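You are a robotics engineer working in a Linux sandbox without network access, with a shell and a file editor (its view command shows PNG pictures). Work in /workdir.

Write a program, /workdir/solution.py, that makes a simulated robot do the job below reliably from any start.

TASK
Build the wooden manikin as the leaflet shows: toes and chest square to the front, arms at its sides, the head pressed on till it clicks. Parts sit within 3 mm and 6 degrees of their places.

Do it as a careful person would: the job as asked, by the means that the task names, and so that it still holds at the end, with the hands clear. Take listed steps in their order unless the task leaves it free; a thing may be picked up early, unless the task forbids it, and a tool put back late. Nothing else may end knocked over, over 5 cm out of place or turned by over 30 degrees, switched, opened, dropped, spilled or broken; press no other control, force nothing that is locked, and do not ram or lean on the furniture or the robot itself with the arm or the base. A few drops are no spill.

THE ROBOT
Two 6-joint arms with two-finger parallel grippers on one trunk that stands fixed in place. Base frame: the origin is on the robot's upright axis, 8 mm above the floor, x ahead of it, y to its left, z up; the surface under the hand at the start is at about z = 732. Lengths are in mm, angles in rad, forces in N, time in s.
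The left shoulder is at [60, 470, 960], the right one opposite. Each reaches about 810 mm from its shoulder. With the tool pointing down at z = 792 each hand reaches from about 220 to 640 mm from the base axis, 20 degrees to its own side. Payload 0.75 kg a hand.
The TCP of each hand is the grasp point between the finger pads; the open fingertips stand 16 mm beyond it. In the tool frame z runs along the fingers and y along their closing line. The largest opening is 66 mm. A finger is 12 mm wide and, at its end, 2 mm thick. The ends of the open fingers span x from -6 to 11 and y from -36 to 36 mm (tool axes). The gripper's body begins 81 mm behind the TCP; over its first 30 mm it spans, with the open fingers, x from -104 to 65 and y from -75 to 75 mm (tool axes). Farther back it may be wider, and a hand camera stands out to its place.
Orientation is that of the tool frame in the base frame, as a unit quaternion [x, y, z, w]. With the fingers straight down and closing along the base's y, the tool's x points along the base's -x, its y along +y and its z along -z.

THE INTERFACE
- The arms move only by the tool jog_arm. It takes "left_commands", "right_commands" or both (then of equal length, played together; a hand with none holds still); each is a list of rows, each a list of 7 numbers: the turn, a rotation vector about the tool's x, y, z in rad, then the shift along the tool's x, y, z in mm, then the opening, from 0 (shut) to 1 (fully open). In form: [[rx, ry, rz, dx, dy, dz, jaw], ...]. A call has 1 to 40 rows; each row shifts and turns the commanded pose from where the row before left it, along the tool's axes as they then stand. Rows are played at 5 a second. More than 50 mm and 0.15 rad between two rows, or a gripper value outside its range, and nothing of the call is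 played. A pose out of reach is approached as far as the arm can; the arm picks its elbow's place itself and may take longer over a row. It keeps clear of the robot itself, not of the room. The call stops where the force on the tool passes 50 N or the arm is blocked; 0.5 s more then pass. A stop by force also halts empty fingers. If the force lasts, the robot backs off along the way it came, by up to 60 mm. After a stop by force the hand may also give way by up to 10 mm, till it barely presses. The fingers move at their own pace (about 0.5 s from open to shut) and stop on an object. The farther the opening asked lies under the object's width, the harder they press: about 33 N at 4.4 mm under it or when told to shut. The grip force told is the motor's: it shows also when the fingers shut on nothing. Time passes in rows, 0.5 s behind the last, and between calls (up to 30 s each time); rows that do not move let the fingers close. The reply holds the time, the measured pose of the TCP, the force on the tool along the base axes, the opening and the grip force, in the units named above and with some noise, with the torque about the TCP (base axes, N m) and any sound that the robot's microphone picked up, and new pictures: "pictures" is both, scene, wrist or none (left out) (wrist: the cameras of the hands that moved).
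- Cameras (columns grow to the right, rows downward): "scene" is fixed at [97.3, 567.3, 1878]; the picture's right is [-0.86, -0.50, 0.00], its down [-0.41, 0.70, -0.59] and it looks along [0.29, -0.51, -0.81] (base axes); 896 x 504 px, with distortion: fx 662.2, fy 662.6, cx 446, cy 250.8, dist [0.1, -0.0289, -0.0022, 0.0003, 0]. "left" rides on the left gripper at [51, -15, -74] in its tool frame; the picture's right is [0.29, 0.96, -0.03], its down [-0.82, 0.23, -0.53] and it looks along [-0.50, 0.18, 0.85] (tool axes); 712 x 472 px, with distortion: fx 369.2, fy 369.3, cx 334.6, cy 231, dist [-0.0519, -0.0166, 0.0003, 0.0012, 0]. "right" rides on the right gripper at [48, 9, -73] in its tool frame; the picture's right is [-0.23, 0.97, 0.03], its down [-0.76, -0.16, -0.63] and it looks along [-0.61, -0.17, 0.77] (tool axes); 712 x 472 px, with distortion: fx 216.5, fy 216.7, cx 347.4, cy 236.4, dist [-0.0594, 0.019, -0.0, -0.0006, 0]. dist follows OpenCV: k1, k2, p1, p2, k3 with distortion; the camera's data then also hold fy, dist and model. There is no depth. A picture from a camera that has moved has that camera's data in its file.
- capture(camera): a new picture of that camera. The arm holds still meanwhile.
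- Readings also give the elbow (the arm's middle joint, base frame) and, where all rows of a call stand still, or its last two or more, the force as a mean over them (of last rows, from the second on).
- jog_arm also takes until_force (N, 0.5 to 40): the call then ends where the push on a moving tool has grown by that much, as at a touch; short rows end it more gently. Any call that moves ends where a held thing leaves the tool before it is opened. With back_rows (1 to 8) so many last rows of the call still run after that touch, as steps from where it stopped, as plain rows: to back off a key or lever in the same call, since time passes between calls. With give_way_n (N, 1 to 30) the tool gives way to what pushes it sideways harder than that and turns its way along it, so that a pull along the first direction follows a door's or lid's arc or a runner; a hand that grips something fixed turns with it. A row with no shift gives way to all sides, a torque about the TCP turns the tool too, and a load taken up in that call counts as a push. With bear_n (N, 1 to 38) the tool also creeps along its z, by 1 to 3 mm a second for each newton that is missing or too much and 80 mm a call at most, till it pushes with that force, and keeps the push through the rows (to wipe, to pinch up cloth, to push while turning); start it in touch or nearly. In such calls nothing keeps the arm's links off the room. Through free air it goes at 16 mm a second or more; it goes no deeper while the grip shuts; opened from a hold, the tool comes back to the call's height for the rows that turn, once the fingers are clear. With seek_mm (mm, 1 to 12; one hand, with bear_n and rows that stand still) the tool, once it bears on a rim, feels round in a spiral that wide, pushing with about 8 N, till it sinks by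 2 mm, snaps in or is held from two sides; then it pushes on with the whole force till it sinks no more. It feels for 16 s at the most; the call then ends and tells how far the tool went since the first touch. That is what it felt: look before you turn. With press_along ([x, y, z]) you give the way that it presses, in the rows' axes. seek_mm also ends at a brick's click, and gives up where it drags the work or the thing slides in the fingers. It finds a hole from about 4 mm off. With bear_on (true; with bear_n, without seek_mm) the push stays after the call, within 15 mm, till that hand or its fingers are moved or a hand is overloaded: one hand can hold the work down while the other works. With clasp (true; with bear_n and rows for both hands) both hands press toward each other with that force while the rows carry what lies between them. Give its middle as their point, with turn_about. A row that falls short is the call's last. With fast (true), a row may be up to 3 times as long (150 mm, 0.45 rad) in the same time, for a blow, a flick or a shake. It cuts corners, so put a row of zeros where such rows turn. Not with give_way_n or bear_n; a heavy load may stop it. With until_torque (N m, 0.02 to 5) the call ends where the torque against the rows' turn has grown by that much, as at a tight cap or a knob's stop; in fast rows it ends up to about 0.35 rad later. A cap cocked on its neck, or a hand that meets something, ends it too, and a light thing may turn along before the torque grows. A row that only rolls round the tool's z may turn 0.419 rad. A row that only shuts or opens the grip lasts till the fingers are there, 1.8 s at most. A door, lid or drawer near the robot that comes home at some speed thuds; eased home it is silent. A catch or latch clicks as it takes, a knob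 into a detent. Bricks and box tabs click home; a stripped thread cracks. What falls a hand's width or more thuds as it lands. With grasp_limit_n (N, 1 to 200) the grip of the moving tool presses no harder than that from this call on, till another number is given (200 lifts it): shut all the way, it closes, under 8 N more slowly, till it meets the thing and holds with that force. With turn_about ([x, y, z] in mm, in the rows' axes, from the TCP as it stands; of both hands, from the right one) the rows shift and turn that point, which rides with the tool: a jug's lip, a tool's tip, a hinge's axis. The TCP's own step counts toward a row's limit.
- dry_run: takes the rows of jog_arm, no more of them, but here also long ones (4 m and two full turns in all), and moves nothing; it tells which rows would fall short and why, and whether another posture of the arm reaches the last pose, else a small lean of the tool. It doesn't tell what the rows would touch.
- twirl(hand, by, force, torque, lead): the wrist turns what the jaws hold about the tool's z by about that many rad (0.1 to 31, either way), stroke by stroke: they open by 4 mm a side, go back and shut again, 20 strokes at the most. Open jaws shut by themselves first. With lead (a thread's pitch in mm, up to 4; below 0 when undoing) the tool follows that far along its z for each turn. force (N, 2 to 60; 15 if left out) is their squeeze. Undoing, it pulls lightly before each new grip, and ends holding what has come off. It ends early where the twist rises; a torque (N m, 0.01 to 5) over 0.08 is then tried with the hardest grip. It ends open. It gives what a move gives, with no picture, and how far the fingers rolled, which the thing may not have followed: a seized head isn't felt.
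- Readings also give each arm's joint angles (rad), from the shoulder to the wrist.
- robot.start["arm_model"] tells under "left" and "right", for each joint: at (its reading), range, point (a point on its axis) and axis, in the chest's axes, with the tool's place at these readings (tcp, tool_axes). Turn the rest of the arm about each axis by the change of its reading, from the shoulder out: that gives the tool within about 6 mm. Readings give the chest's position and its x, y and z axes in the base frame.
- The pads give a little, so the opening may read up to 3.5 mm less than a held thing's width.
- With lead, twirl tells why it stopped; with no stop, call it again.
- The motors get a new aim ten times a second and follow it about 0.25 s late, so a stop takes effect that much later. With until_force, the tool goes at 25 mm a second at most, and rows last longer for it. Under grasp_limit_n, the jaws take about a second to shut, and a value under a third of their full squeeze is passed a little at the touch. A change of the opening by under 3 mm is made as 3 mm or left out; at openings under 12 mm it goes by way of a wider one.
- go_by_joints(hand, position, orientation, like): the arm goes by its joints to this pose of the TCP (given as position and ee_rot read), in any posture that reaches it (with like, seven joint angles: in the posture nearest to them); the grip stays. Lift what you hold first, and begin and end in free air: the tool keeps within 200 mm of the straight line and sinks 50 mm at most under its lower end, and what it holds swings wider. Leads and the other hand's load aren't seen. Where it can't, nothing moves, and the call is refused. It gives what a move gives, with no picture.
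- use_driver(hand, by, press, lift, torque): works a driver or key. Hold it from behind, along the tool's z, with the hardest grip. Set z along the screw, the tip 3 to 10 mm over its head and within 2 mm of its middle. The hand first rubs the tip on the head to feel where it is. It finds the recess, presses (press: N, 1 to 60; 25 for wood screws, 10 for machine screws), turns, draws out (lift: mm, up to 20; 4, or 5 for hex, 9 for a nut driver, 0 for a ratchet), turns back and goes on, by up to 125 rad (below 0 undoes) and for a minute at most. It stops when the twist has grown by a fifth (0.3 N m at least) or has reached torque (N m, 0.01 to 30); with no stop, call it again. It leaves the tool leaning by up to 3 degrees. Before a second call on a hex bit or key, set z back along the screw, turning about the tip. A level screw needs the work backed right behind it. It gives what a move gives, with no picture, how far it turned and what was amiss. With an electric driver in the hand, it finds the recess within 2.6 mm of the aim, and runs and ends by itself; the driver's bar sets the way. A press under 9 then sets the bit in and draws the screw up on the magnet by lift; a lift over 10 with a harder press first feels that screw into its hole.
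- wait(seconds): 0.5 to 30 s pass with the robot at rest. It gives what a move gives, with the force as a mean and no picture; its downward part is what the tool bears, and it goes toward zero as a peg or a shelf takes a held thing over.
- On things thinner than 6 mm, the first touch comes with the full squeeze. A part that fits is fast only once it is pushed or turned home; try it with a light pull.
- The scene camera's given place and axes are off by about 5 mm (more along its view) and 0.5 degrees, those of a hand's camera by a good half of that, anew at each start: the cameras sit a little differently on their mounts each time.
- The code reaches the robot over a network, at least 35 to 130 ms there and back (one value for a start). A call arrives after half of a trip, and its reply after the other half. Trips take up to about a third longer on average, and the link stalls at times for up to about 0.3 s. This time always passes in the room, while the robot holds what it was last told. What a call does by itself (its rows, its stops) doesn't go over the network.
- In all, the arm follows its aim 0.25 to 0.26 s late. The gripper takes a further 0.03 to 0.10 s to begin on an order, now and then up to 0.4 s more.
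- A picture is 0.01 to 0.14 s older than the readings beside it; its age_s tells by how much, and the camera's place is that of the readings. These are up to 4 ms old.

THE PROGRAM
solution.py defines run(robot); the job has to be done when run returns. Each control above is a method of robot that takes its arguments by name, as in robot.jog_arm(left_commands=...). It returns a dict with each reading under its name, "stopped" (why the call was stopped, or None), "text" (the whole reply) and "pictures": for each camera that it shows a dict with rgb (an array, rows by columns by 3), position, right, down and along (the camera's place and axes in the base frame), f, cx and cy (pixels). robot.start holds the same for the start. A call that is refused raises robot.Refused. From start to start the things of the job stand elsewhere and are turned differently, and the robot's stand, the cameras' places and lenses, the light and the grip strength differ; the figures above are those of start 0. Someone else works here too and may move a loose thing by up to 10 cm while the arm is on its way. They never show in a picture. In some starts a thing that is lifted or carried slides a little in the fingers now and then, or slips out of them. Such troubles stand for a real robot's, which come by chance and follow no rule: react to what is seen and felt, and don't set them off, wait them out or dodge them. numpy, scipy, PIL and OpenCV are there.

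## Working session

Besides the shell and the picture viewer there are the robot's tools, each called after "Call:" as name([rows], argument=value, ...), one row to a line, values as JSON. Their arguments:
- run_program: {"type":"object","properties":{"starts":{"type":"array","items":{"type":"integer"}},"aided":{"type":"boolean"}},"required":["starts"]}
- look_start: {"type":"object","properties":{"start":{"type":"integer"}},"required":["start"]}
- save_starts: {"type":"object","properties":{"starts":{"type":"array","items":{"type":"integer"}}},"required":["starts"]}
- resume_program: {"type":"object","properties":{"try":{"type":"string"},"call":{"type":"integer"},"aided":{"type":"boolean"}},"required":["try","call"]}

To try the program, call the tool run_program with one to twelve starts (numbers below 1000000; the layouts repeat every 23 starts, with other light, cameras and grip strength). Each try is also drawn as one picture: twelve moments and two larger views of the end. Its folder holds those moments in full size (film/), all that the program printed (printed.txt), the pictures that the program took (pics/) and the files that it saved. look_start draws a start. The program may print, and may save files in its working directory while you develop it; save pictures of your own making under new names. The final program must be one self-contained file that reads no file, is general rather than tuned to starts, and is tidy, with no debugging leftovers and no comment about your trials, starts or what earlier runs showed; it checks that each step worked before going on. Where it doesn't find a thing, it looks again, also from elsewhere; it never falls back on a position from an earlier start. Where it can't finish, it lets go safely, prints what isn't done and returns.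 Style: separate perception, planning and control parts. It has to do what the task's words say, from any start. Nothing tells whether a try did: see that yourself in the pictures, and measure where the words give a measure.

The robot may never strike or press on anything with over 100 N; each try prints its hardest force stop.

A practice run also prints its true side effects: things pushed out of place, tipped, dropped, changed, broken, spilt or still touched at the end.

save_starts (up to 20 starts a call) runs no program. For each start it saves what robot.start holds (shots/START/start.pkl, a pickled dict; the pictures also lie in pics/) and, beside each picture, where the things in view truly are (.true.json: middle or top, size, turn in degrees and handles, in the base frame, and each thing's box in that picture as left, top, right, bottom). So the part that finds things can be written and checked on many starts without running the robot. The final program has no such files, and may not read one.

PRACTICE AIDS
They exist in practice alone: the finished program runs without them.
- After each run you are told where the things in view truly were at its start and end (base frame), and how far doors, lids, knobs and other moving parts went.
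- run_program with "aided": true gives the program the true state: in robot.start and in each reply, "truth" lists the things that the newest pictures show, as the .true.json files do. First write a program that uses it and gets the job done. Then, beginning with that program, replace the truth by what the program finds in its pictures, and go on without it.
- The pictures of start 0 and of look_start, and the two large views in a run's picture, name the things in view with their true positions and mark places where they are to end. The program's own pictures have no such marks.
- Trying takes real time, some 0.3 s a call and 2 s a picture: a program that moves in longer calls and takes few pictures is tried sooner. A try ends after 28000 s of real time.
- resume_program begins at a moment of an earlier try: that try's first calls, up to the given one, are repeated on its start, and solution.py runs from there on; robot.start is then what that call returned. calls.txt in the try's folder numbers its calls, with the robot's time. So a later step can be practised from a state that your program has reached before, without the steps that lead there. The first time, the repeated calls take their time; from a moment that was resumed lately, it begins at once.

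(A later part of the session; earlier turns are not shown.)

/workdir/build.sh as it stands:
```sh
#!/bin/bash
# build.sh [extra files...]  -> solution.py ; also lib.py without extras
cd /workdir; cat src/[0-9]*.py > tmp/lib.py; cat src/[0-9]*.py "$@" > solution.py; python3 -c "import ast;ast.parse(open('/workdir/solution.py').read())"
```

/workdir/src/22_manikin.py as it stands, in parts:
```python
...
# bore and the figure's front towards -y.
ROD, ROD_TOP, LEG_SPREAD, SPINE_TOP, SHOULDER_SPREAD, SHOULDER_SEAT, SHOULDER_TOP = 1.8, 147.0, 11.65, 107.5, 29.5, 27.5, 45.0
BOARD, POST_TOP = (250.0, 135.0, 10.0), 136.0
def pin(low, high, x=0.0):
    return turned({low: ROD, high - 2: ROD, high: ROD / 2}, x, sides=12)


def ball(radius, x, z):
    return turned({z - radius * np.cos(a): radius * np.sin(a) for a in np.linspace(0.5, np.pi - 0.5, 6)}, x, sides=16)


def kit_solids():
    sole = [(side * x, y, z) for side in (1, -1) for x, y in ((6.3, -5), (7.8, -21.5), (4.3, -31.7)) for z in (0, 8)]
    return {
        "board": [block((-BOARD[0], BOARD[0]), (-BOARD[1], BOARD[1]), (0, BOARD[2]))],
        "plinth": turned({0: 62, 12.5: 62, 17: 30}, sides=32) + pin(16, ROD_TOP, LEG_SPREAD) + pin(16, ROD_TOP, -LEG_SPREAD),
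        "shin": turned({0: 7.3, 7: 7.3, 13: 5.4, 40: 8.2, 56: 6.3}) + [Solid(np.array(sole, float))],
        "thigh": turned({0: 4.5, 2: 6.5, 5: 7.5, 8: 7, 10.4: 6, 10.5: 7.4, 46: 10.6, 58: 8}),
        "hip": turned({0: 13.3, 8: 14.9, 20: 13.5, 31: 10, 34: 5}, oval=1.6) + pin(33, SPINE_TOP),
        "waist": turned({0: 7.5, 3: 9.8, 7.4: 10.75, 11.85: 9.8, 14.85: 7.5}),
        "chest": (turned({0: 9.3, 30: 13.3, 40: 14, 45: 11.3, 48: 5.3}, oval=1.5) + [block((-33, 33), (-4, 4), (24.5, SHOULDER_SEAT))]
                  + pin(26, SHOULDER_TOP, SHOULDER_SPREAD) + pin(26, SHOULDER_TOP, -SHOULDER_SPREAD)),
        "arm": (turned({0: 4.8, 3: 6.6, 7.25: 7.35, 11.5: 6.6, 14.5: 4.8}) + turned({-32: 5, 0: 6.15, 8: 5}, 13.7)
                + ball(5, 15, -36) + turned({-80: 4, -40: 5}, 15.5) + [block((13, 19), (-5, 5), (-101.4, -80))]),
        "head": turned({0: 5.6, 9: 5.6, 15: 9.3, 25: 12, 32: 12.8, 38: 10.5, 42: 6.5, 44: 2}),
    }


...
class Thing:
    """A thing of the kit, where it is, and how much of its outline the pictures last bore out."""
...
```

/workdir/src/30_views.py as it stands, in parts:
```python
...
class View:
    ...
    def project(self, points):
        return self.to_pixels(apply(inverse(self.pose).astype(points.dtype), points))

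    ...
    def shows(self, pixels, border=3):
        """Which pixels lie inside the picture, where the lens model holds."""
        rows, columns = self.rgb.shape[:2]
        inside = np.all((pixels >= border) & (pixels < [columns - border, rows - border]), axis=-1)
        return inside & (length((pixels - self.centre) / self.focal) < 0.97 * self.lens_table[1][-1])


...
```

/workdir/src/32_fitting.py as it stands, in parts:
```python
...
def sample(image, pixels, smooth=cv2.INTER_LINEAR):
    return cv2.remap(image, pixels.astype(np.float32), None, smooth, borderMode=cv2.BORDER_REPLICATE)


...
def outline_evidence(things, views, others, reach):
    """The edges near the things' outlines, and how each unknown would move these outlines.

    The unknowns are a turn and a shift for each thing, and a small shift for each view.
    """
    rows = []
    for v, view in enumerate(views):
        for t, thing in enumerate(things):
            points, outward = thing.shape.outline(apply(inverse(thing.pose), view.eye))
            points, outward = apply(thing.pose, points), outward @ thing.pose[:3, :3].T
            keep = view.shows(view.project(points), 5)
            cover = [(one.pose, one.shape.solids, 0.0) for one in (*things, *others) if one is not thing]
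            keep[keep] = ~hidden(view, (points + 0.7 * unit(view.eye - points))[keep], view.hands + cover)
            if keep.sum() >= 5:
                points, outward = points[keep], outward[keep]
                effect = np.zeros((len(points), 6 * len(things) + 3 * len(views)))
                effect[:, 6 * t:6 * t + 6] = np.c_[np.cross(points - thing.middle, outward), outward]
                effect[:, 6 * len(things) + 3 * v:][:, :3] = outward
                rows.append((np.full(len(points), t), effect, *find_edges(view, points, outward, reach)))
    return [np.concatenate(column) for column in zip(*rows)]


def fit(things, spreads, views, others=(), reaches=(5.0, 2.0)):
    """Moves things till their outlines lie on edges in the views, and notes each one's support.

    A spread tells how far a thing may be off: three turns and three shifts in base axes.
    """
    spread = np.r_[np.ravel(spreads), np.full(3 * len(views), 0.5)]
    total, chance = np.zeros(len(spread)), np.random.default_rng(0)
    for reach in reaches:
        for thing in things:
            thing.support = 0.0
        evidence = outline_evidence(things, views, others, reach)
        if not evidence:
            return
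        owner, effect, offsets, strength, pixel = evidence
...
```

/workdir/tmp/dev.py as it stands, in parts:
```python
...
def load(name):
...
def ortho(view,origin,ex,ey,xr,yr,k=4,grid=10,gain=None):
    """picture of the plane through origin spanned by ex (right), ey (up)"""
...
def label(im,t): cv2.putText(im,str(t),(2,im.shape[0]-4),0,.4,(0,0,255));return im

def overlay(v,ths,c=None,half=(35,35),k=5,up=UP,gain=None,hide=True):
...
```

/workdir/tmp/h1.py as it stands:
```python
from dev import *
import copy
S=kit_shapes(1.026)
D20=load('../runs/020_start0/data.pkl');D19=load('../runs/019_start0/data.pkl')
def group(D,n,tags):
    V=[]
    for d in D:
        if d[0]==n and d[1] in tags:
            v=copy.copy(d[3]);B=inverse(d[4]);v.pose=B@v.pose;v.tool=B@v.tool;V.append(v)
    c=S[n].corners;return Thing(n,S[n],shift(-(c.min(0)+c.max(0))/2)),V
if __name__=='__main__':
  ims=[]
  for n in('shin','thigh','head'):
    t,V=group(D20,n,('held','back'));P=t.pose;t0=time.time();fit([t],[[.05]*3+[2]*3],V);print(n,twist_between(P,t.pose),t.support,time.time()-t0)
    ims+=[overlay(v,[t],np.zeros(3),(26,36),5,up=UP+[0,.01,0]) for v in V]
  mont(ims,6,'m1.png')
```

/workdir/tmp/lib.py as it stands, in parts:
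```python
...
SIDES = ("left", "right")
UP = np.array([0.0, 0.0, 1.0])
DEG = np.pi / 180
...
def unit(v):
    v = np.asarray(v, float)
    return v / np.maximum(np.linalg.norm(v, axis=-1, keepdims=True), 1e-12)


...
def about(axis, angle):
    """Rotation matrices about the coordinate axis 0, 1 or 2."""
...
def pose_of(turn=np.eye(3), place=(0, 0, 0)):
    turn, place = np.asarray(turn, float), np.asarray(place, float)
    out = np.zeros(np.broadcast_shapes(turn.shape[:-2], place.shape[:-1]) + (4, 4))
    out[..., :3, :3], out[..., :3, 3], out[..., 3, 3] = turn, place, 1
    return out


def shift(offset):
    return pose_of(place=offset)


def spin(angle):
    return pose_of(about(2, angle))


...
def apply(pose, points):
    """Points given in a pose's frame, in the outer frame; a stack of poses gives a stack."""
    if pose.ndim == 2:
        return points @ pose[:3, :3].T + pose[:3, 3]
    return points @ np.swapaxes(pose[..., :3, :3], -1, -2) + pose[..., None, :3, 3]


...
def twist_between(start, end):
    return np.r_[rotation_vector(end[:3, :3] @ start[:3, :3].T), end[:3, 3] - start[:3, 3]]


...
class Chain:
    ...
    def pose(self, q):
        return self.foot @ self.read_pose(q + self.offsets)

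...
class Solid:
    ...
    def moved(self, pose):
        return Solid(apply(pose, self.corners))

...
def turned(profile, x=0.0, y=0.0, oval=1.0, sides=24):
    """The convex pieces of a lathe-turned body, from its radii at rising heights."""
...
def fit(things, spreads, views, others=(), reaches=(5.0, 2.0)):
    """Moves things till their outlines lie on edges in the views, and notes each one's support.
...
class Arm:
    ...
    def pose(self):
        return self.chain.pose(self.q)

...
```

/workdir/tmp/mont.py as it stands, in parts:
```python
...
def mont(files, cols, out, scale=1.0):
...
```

View /workdir/tmp/m1.png

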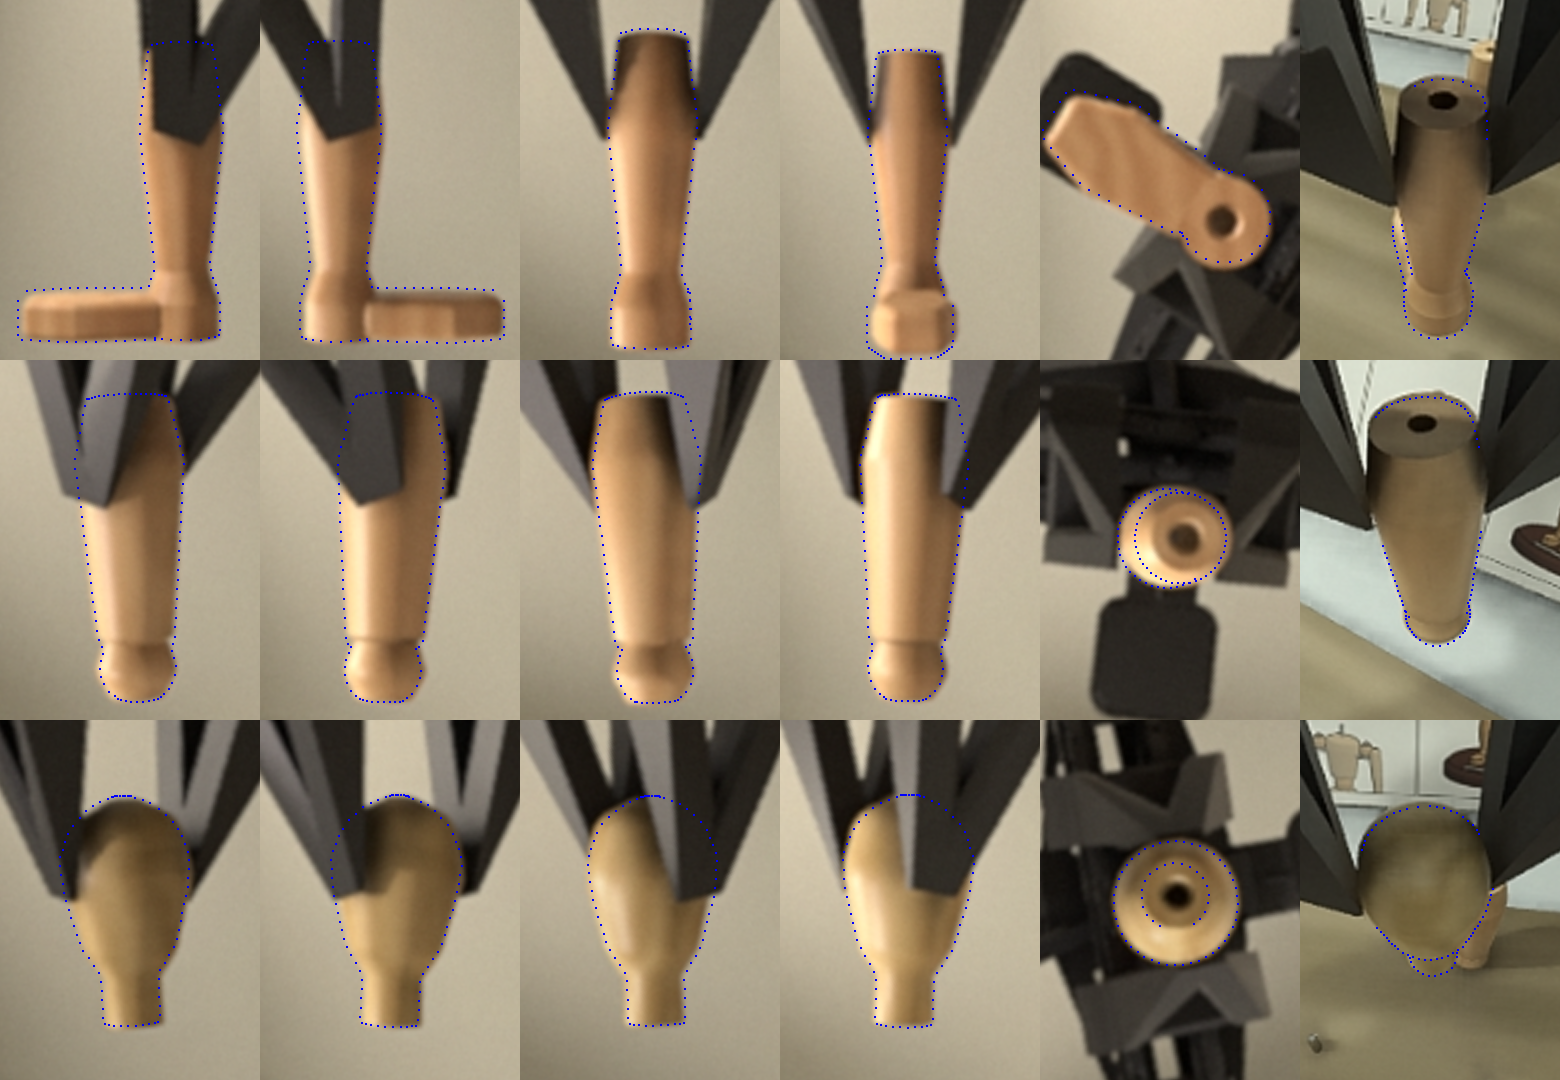

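```bash
cd /workdir/tmp && cat > h2.py <<'E'
from h1 import *
t,V=group(D20,'arm',('held','back'));P=t.pose;fit([t],[[.05]*3+[2]*3],V);print(twist_between(P,t.pose),t.support)
ims=[]
for v in V:
    im=overlay(v,[t],apply(t.pose,np.array([7,0,-42.])),(20,64),6,up=t.pose[:3,2]+[0,.01,0]);ims.append(im)
mont(ims,6,'m1.png')
E
python3 h2.py
```

```text
[ 0.   -0.01  0.04  2.16 -0.49 -2.1 ] 0.3476378945461076
```

View /workdir/tmp/m1.png

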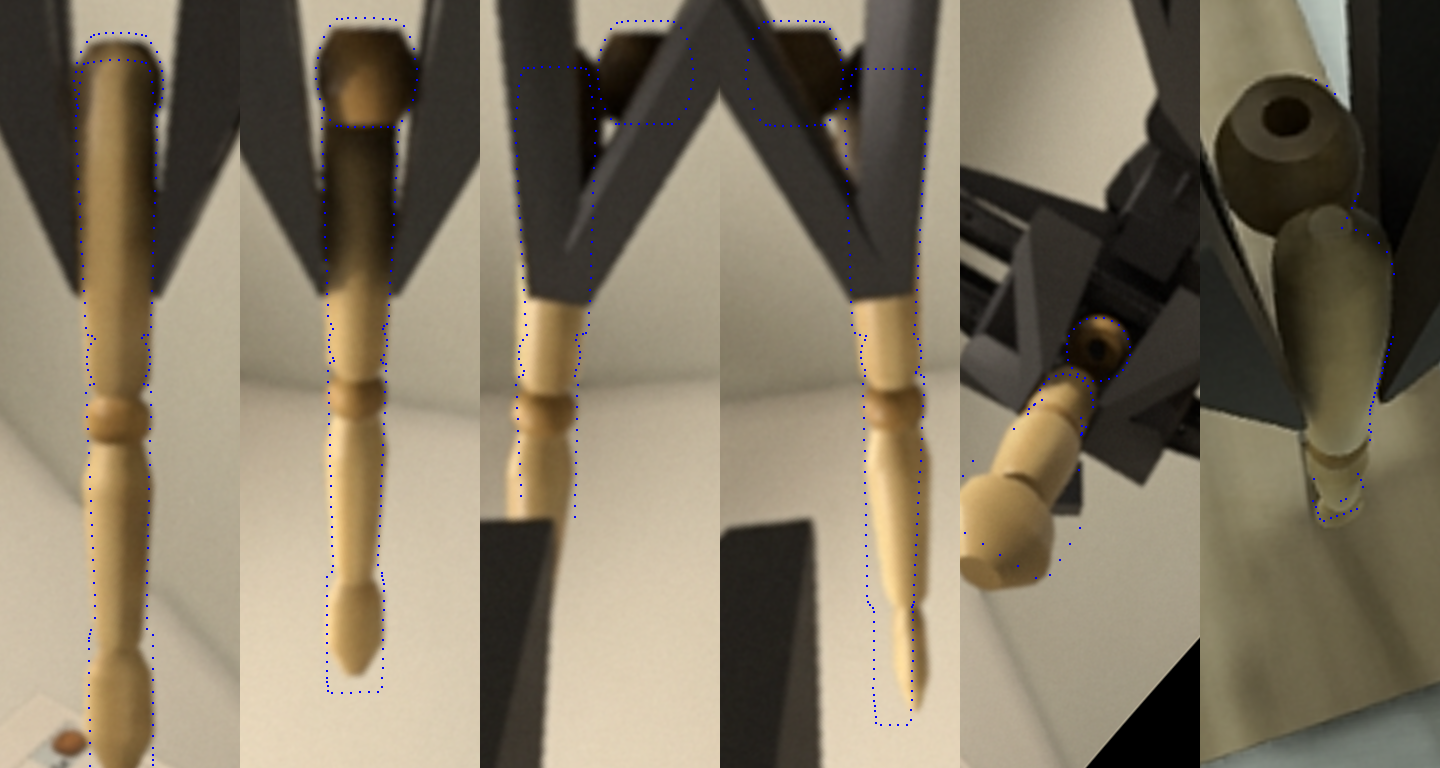

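```bash
cd /workdir/tmp && cat > h2.py <<'E'
from h1 import *
t,V=group(D20,'arm',('held','back'));P=t.pose;fit([t],[[.05]*3+[2]*3],V);P=t.pose@shift([0,0,-1.7]);s=1.026
ims=[]
for k,(o,ex) in {0:([15.5,0,0],1),1:([15.5,0,0],1),3:([0,0,0],0)}.items():
    ims.append(ortho(V[k],apply(P,np.array(o,float)),P[:3,ex]*s,P[:3,2]*s,(-12,12) if ex else(-10,28),(-106,18),8,5,.7))
for d in D19:
    if d[0]=='arm' and d[1] in(35,-25):
        v=d[3];P2=shift(np.array([552,-270,811])+[4.3,-5,3.5])@spin(-99*DEG)
        if abs(unit(v.eye-P2[:3,3])@P2[:3,1])>.75:
            ims.append(ortho(v,apply(P2,np.array([-7.1,0,43.5])*s),P2[:3,0]*s,UP*s,(-10,28),(-106,18),8,5,.7))
print(len(ims));cv2.imwrite('m1.png',np.hstack(ims[:6]))
E
python3 h2.py
```

```text
5
```

View /workdir/tmp/m1.png

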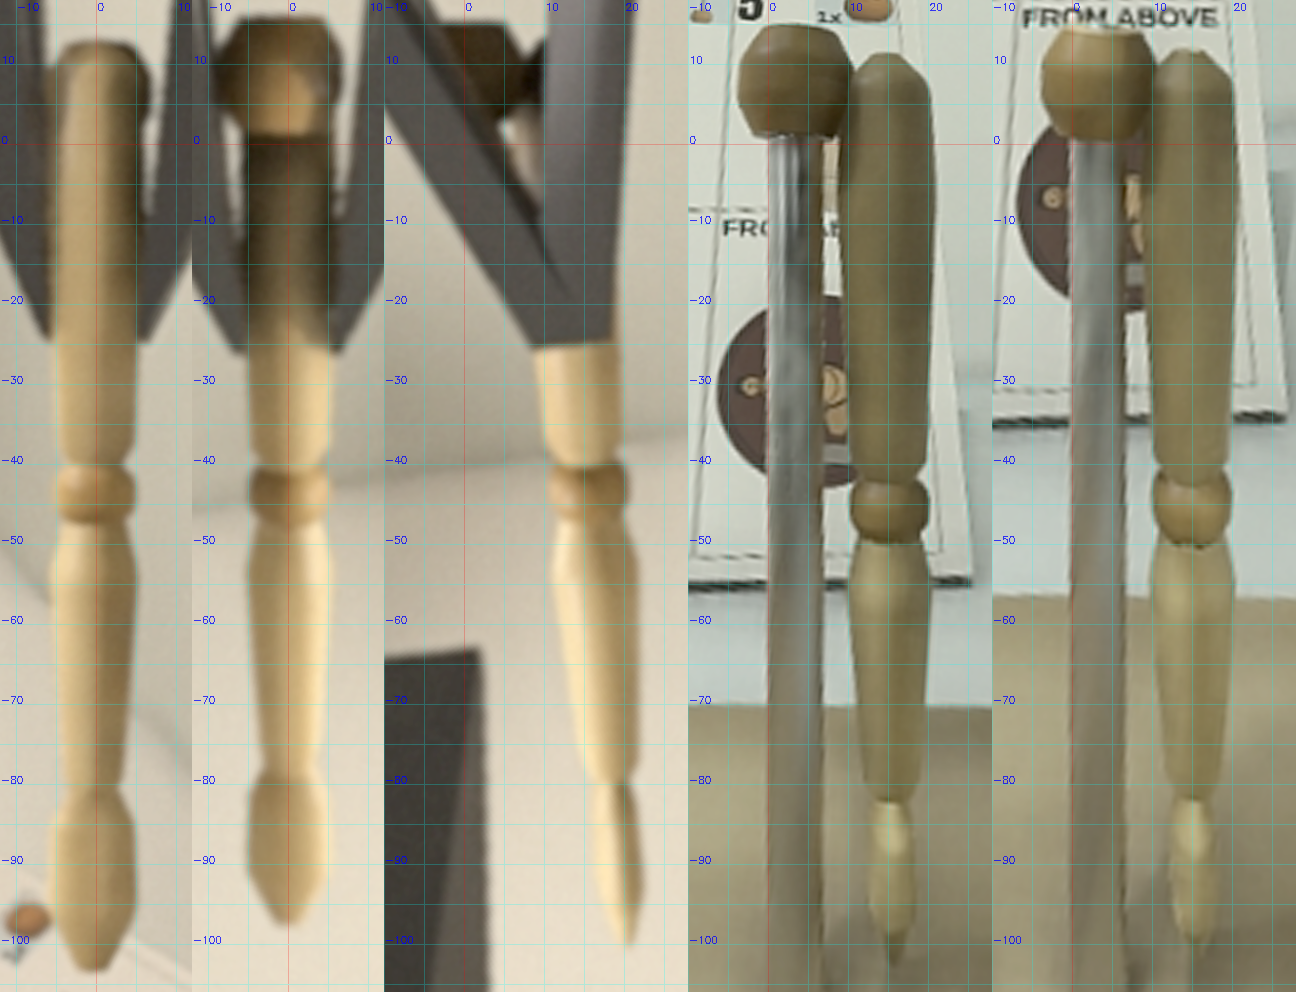

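```bash
cd /workdir && python3 - <<'E'
p='src/22_manikin.py';s=open(p).read()
a=s.index('def ball(');b=s.index('def kit_solids')
s=s[:a]+s[b:]
s=s.replace('''    sole = [(side * x, y, z) for side in (1, -1) for x, y in ((6.3, -5), (7.8, -21.5), (4.3, -31.7)) for z in (0, 8)]
''','''    foot = [(side * (x - bevel), y + bevel, z) for side in (1, -1) for x, y in ((6.3, -5), (7.8, -21.5), (4.3, -31.7))
            for z, bevel in ((0, 0), (6, 0), (7.7, 1.3))]
    limb = (turned({-82: 2.5, -81: 3.3, -56: 5.4, -49.3: 4, -45.5: 5, -42: 3.8, -40: 4.7, -7: 6.1, 7: 5.3, 11: 2.3}, sides=16)
            + turned({-101.4: 1.6, -92: 5.4, -86: 5.2, -82: 3.6}, oval=0.53, sides=16))
    slant = shift([12.1, 0, 0]) @ pose_of(about(1, -4 * DEG))
''').replace("np.array(sole, float)","np.array(foot)")
a=s.index('        "arm":');b=s.index('        "head"')
s=s[:a]+'''        "arm": turned({0: 4.9, 3.7: 7.1, 7.25: 7.35, 10.5: 7, 14.5: 4.5}) + [solid.moved(slant) for solid in limb],
'''+s[b:]
open(p,'w').write(s)
E
./build.sh; cd tmp; cat > h2.py <<'E'
from h1 import *
ims=[]
t,V=group(D20,'hip',(40,'held'));P=t.pose
for W in(V[:4],V[4:5],V[5:]):
    t.pose=P;fit([t],[[.05]*3+[2]*3],W);print(twist_between(P,t.pose),t.support)
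    ims+=[overlay(v,[t],apply(t.pose,np.array([0,0,17.])),(38,30),5,up=t.pose[:3,2]+[0,.01,0]) for v in W[:2]]
    if len(W)>1: ims+=[overlay(v,[t],apply(t.pose,np.array([0,0,90.])),(38,30),5) for v in W[:1]]
for n,c,y in(('chest',[532,179,767],-41),('waist',[519,92,750],0)):
    V=[d[3] for d in D19 if d[0]==n];cc=S[n].corners
    t=Thing(n,S[n],shift(np.add(c,[4.3,-5,3.5]))@spin(y*DEG)@shift(-(cc.min(0)+cc.max(0))/2));P=t.pose
    for v in V:
        t.pose=P;fit([t],[[.01,.01,.05]+[2]*3],[v]);print(twist_between(P,t.pose),t.support)
        ims+=[overlay(v,[t],None,(38,30),5)]
mont(ims,4,'m1.png')
E
python3 h2.py
```

```text
[-0.01 -0.01 -0.01  0.65 -2.14 -1.62] 0.76706328598869
[ 0.01 -0.   -0.02 -0.86 -0.6  -2.  ] 0.6211430926892668
[ 0.01 -0.01 -0.01  1.78  0.06 -1.96] 0.5083235389056819
[ 0.01  0.   -0.02  2.73  0.46  0.02] 0.6278738673687424
[-0.01  0.01 -0.03  3.54  0.02  0.3 ] 0.549864356547316
[ 0.01 -0.01 -0.03  4.39 -1.5  -0.97] 0.47232103510455825
[ 0.    0.   -0.01  2.76  1.16  0.23] 0.8271984559834173
[ 0.    0.   -0.    0.77 -0.57  0.14] 0.749251378369802
```

View /workdir/tmp/m1.png

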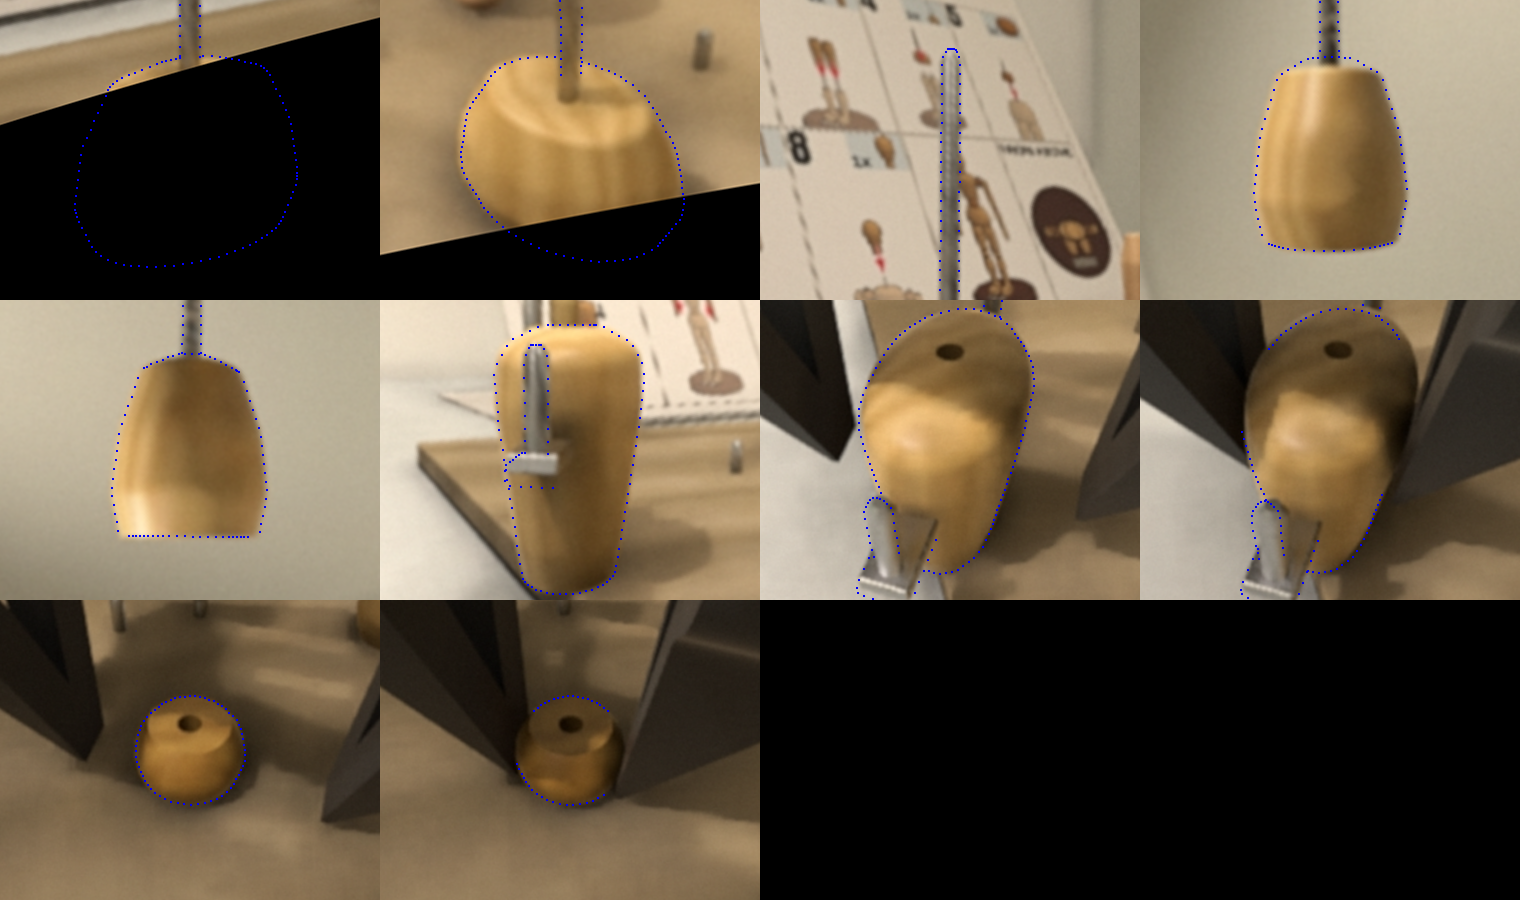

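```bash
cd /workdir/tmp; cat > h2.py <<'E'
from h1 import *
ims=[]
t,V=group(D20,'plinth',(-45,60));P=t.pose
fit([t],[[.02]*3+[2]*3],V);print(twist_between(P,t.pose),t.support)
for W in([v for v in V if v.side==h] for h in SIDES):
    u=copy.copy(t);fit([u],[[.02]*3+[2]*3],W);print(twist_between(t.pose,u.pose),u.support,apply(u.pose,UP*150)-apply(t.pose,UP*150))
Vs=sorted(V,key=lambda v:unit(v.eye-t.pose[:3,3])[2])
ims=[overlay(v,[t],apply(t.pose,UP*12),(78,48),5) for v in Vs[:4]]
ims+=[ortho(v,apply(t.pose,UP*17),t.pose[:3,0],t.pose[:3,1],(-78,78),(-70,-10),5,5) for v in Vs[8:10]]
mont(ims,2,'m1.png')
E
python3 h2.py
```

```text
[ 0.    0.   -0.01 -0.47  1.32 -2.19] 0.623475467531702
[-0.    0.   -0.   -0.5  -0.3  -0.33] 0.5021587179806031 [-0.49 -0.27 -0.33]
[-0.    0.   -0.    0.27  0.18  0.1 ] 0.6998268394074996 [0.45 0.25 0.1 ]
```

View /workdir/tmp/m1.png

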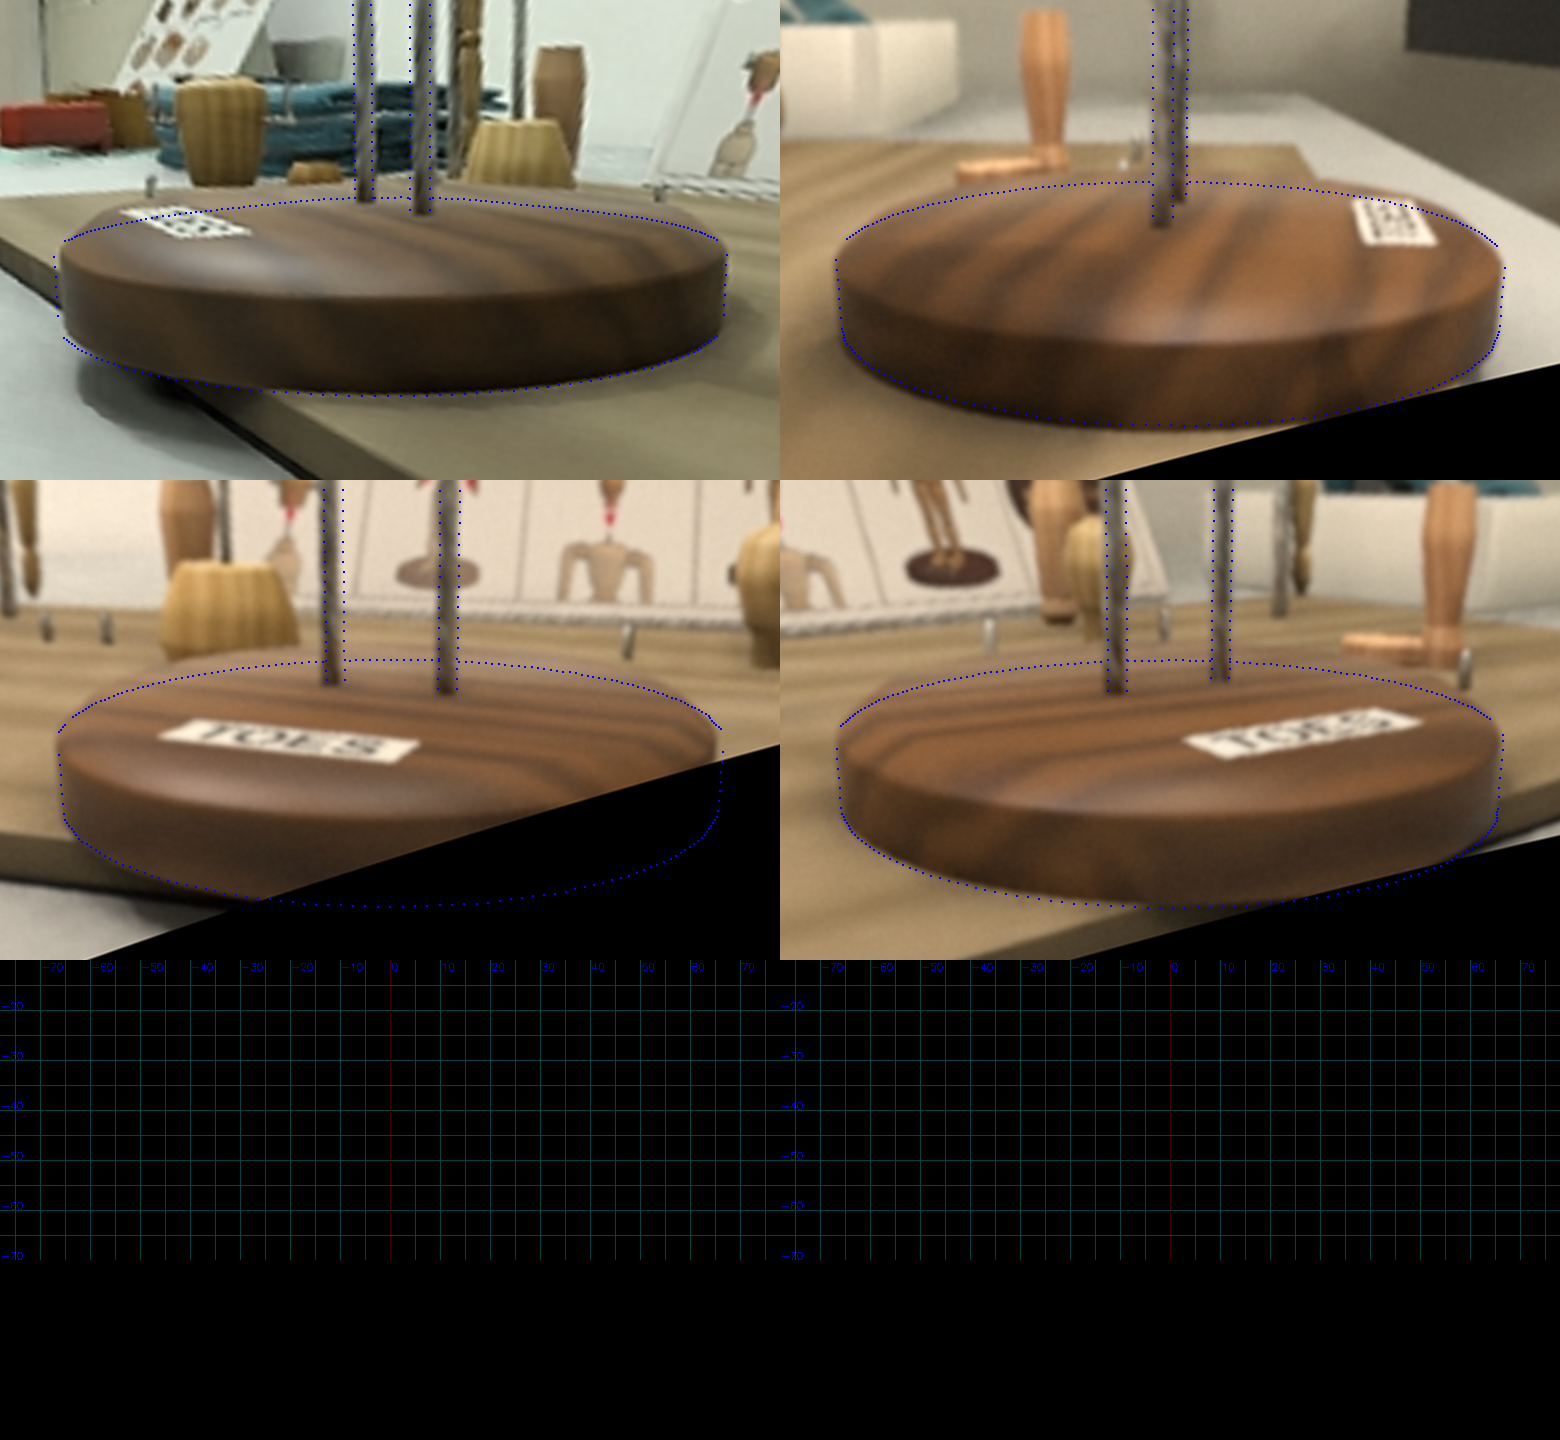

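```bash
cd /workdir && python3 - <<'E'
p='src/22_manikin.py';s=open(p).read()
s=s.replace("{0: 62, 12.5: 62, 17: 30}","{0: 62, 12.5: 62, 17.3: 55}").replace("20: 13.5, 31: 10, 34: 5}, oval=1.6) + pin(33,","20: 13.3, 31.5: 9.8, 32.7: 8}, oval=1.6) + pin(32,").replace("29.5, 27.5, 45.0","29.5, 28.5, 45.0").replace("(24.5, SHOULDER_SEAT)","(26, SHOULDER_SEAT)").replace("pin(26, SH","pin(28, SH")
open(p,'w').write(s)
p='src/32_fitting.py';s=open(p).read()
s=s.replace("The unknowns are a turn and a shift for each thing, and a small shift for each view.","The unknowns are a turn and a shift for each thing, a small shift for each view, and a shift of\n    the other arm against that of the first view.")
s=s.replace("6 * len(things) + 3 * len(views)))","6 * len(things) + 3 * len(views) + 3))").replace("""[:, :3] = outward
""","""[:, :3] = outward
                effect[:, -3:] = outward * (view.side != views[0].side)
""").replace("np.full(3 * len(views), 0.5)]","np.full(3 * len(views), 0.35), np.full(3, 0.8)]")
open(p,'w').write(s)
E
./build.sh; cd tmp; cat >> dev.py <<'E'
SURVEYS={0:'020_start0',2:'022_start2',13:'022_start13',14:'022_start14',15:'022_start15',16:'022_start16',20:'022_start20',133:'021_start133',137:'021_start137'}
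def survey(s): return load(f'/workdir/runs/{SURVEYS[s]}/survey.pkl')
E
cat > h3.py <<'E'
from dev import *
ims=[];pl=[]
for s in SURVEYS:
    V,L,A=survey(s)
    m=(L[:,0]>250)&(L[:,0]<700)&(np.abs(L[:,1]+80)<350)&(np.abs(L[:,2]-745)<60);z=L[m,2]
    h,e=np.histogram(z,np.arange(700,800,2.));z0=e[h.argmax()]+1;print(s,len(L),m.sum(),z0,[v.f for v in (V[0],V[-1])],h[max(0,h.argmax()-14):h.argmax()+14])
    X,Y=np.meshgrid(np.arange(900,150,-2.),np.arange(450,-570,-2.),indexing='ij');P=np.stack([X,Y,X*0+z0],-1).astype(np.float32);st=[]
    for v in V:
        px=v.project(P);im=sample(v.rgb,px).astype(np.float32);im[~v.shows(px)|(im.max(2)<60)]=np.nan;st.append(im)
    st=np.sort(st,axis=0);n=np.isfinite(st).sum(0)
    ims.append(label(np.nan_to_num(np.take_along_axis(st,(n//2)[None].clip(0,len(V)-1),0)[0])[...,::-1].astype(np.uint8).copy(),s))
mont(ims,3,'m1.png')
E
python3 h3.py
```

```text
0 301 36 763.0 [369.2, 216.5] [0 0 1 4 1 2 5 1 0 0 0 1 3 5 8 0 0 0 0 0 2 0 0 1 0 0 0 0]
2 534 185 771.0 [211.8, 214.7] [ 0  0  1  2  3  3 10 12  5  4  9  9  5  8 20  3  1  1 11  6  6  5  7  9  4  5  5  7]
13 360 86 747.0 [235.9, 209.5] [ 0  0  0  0  1  0  2  0  2  0  5  7  1  7 15  7  3  3  6  6  0  2  1  2  2  1  2  0]
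14 408 154 763.0 [209.1, 200.6] [ 0  0  0  0  0  0  0  1  0  0  3  5  2  8 12 10  5  4  7  6  7  2  8 12  6  5  6  8]
15 393 169 757.0 [261.8, 235.4] [ 0  0  0  0  1  0  3  5  3  8 10  7  6  9 12  9  6  5  4  2  3  4  5  3  2  5  4  5]
16 368 143 787.0 [242.3, 223.2] [ 8  6 11  1  1  2  2  3  4  2  3  2  3  3 12 12  5  3  3  2]
20 423 60 773.0 [225.2, 193.9] [ 0  1  1  2  5  6 11  6  1  3  3  0  1  3 13  1  0  0  0  0  0  1  0  0  0  1  0]
133 361 111 747.0 [241.1, 209.0] [ 0  0  0  0  0  0  0  0  0  0  2  4  1  5 12  9  3  4  7  8  5  6 10  2  1  2  3  5]
137 379 126 755.0 [227.4, 245.8] [ 0  0  0  0  0  0  0  0  0  0  1  3  2  4 17  9  8  9  8  9  7  4  7  3  2  3  3  4]
```

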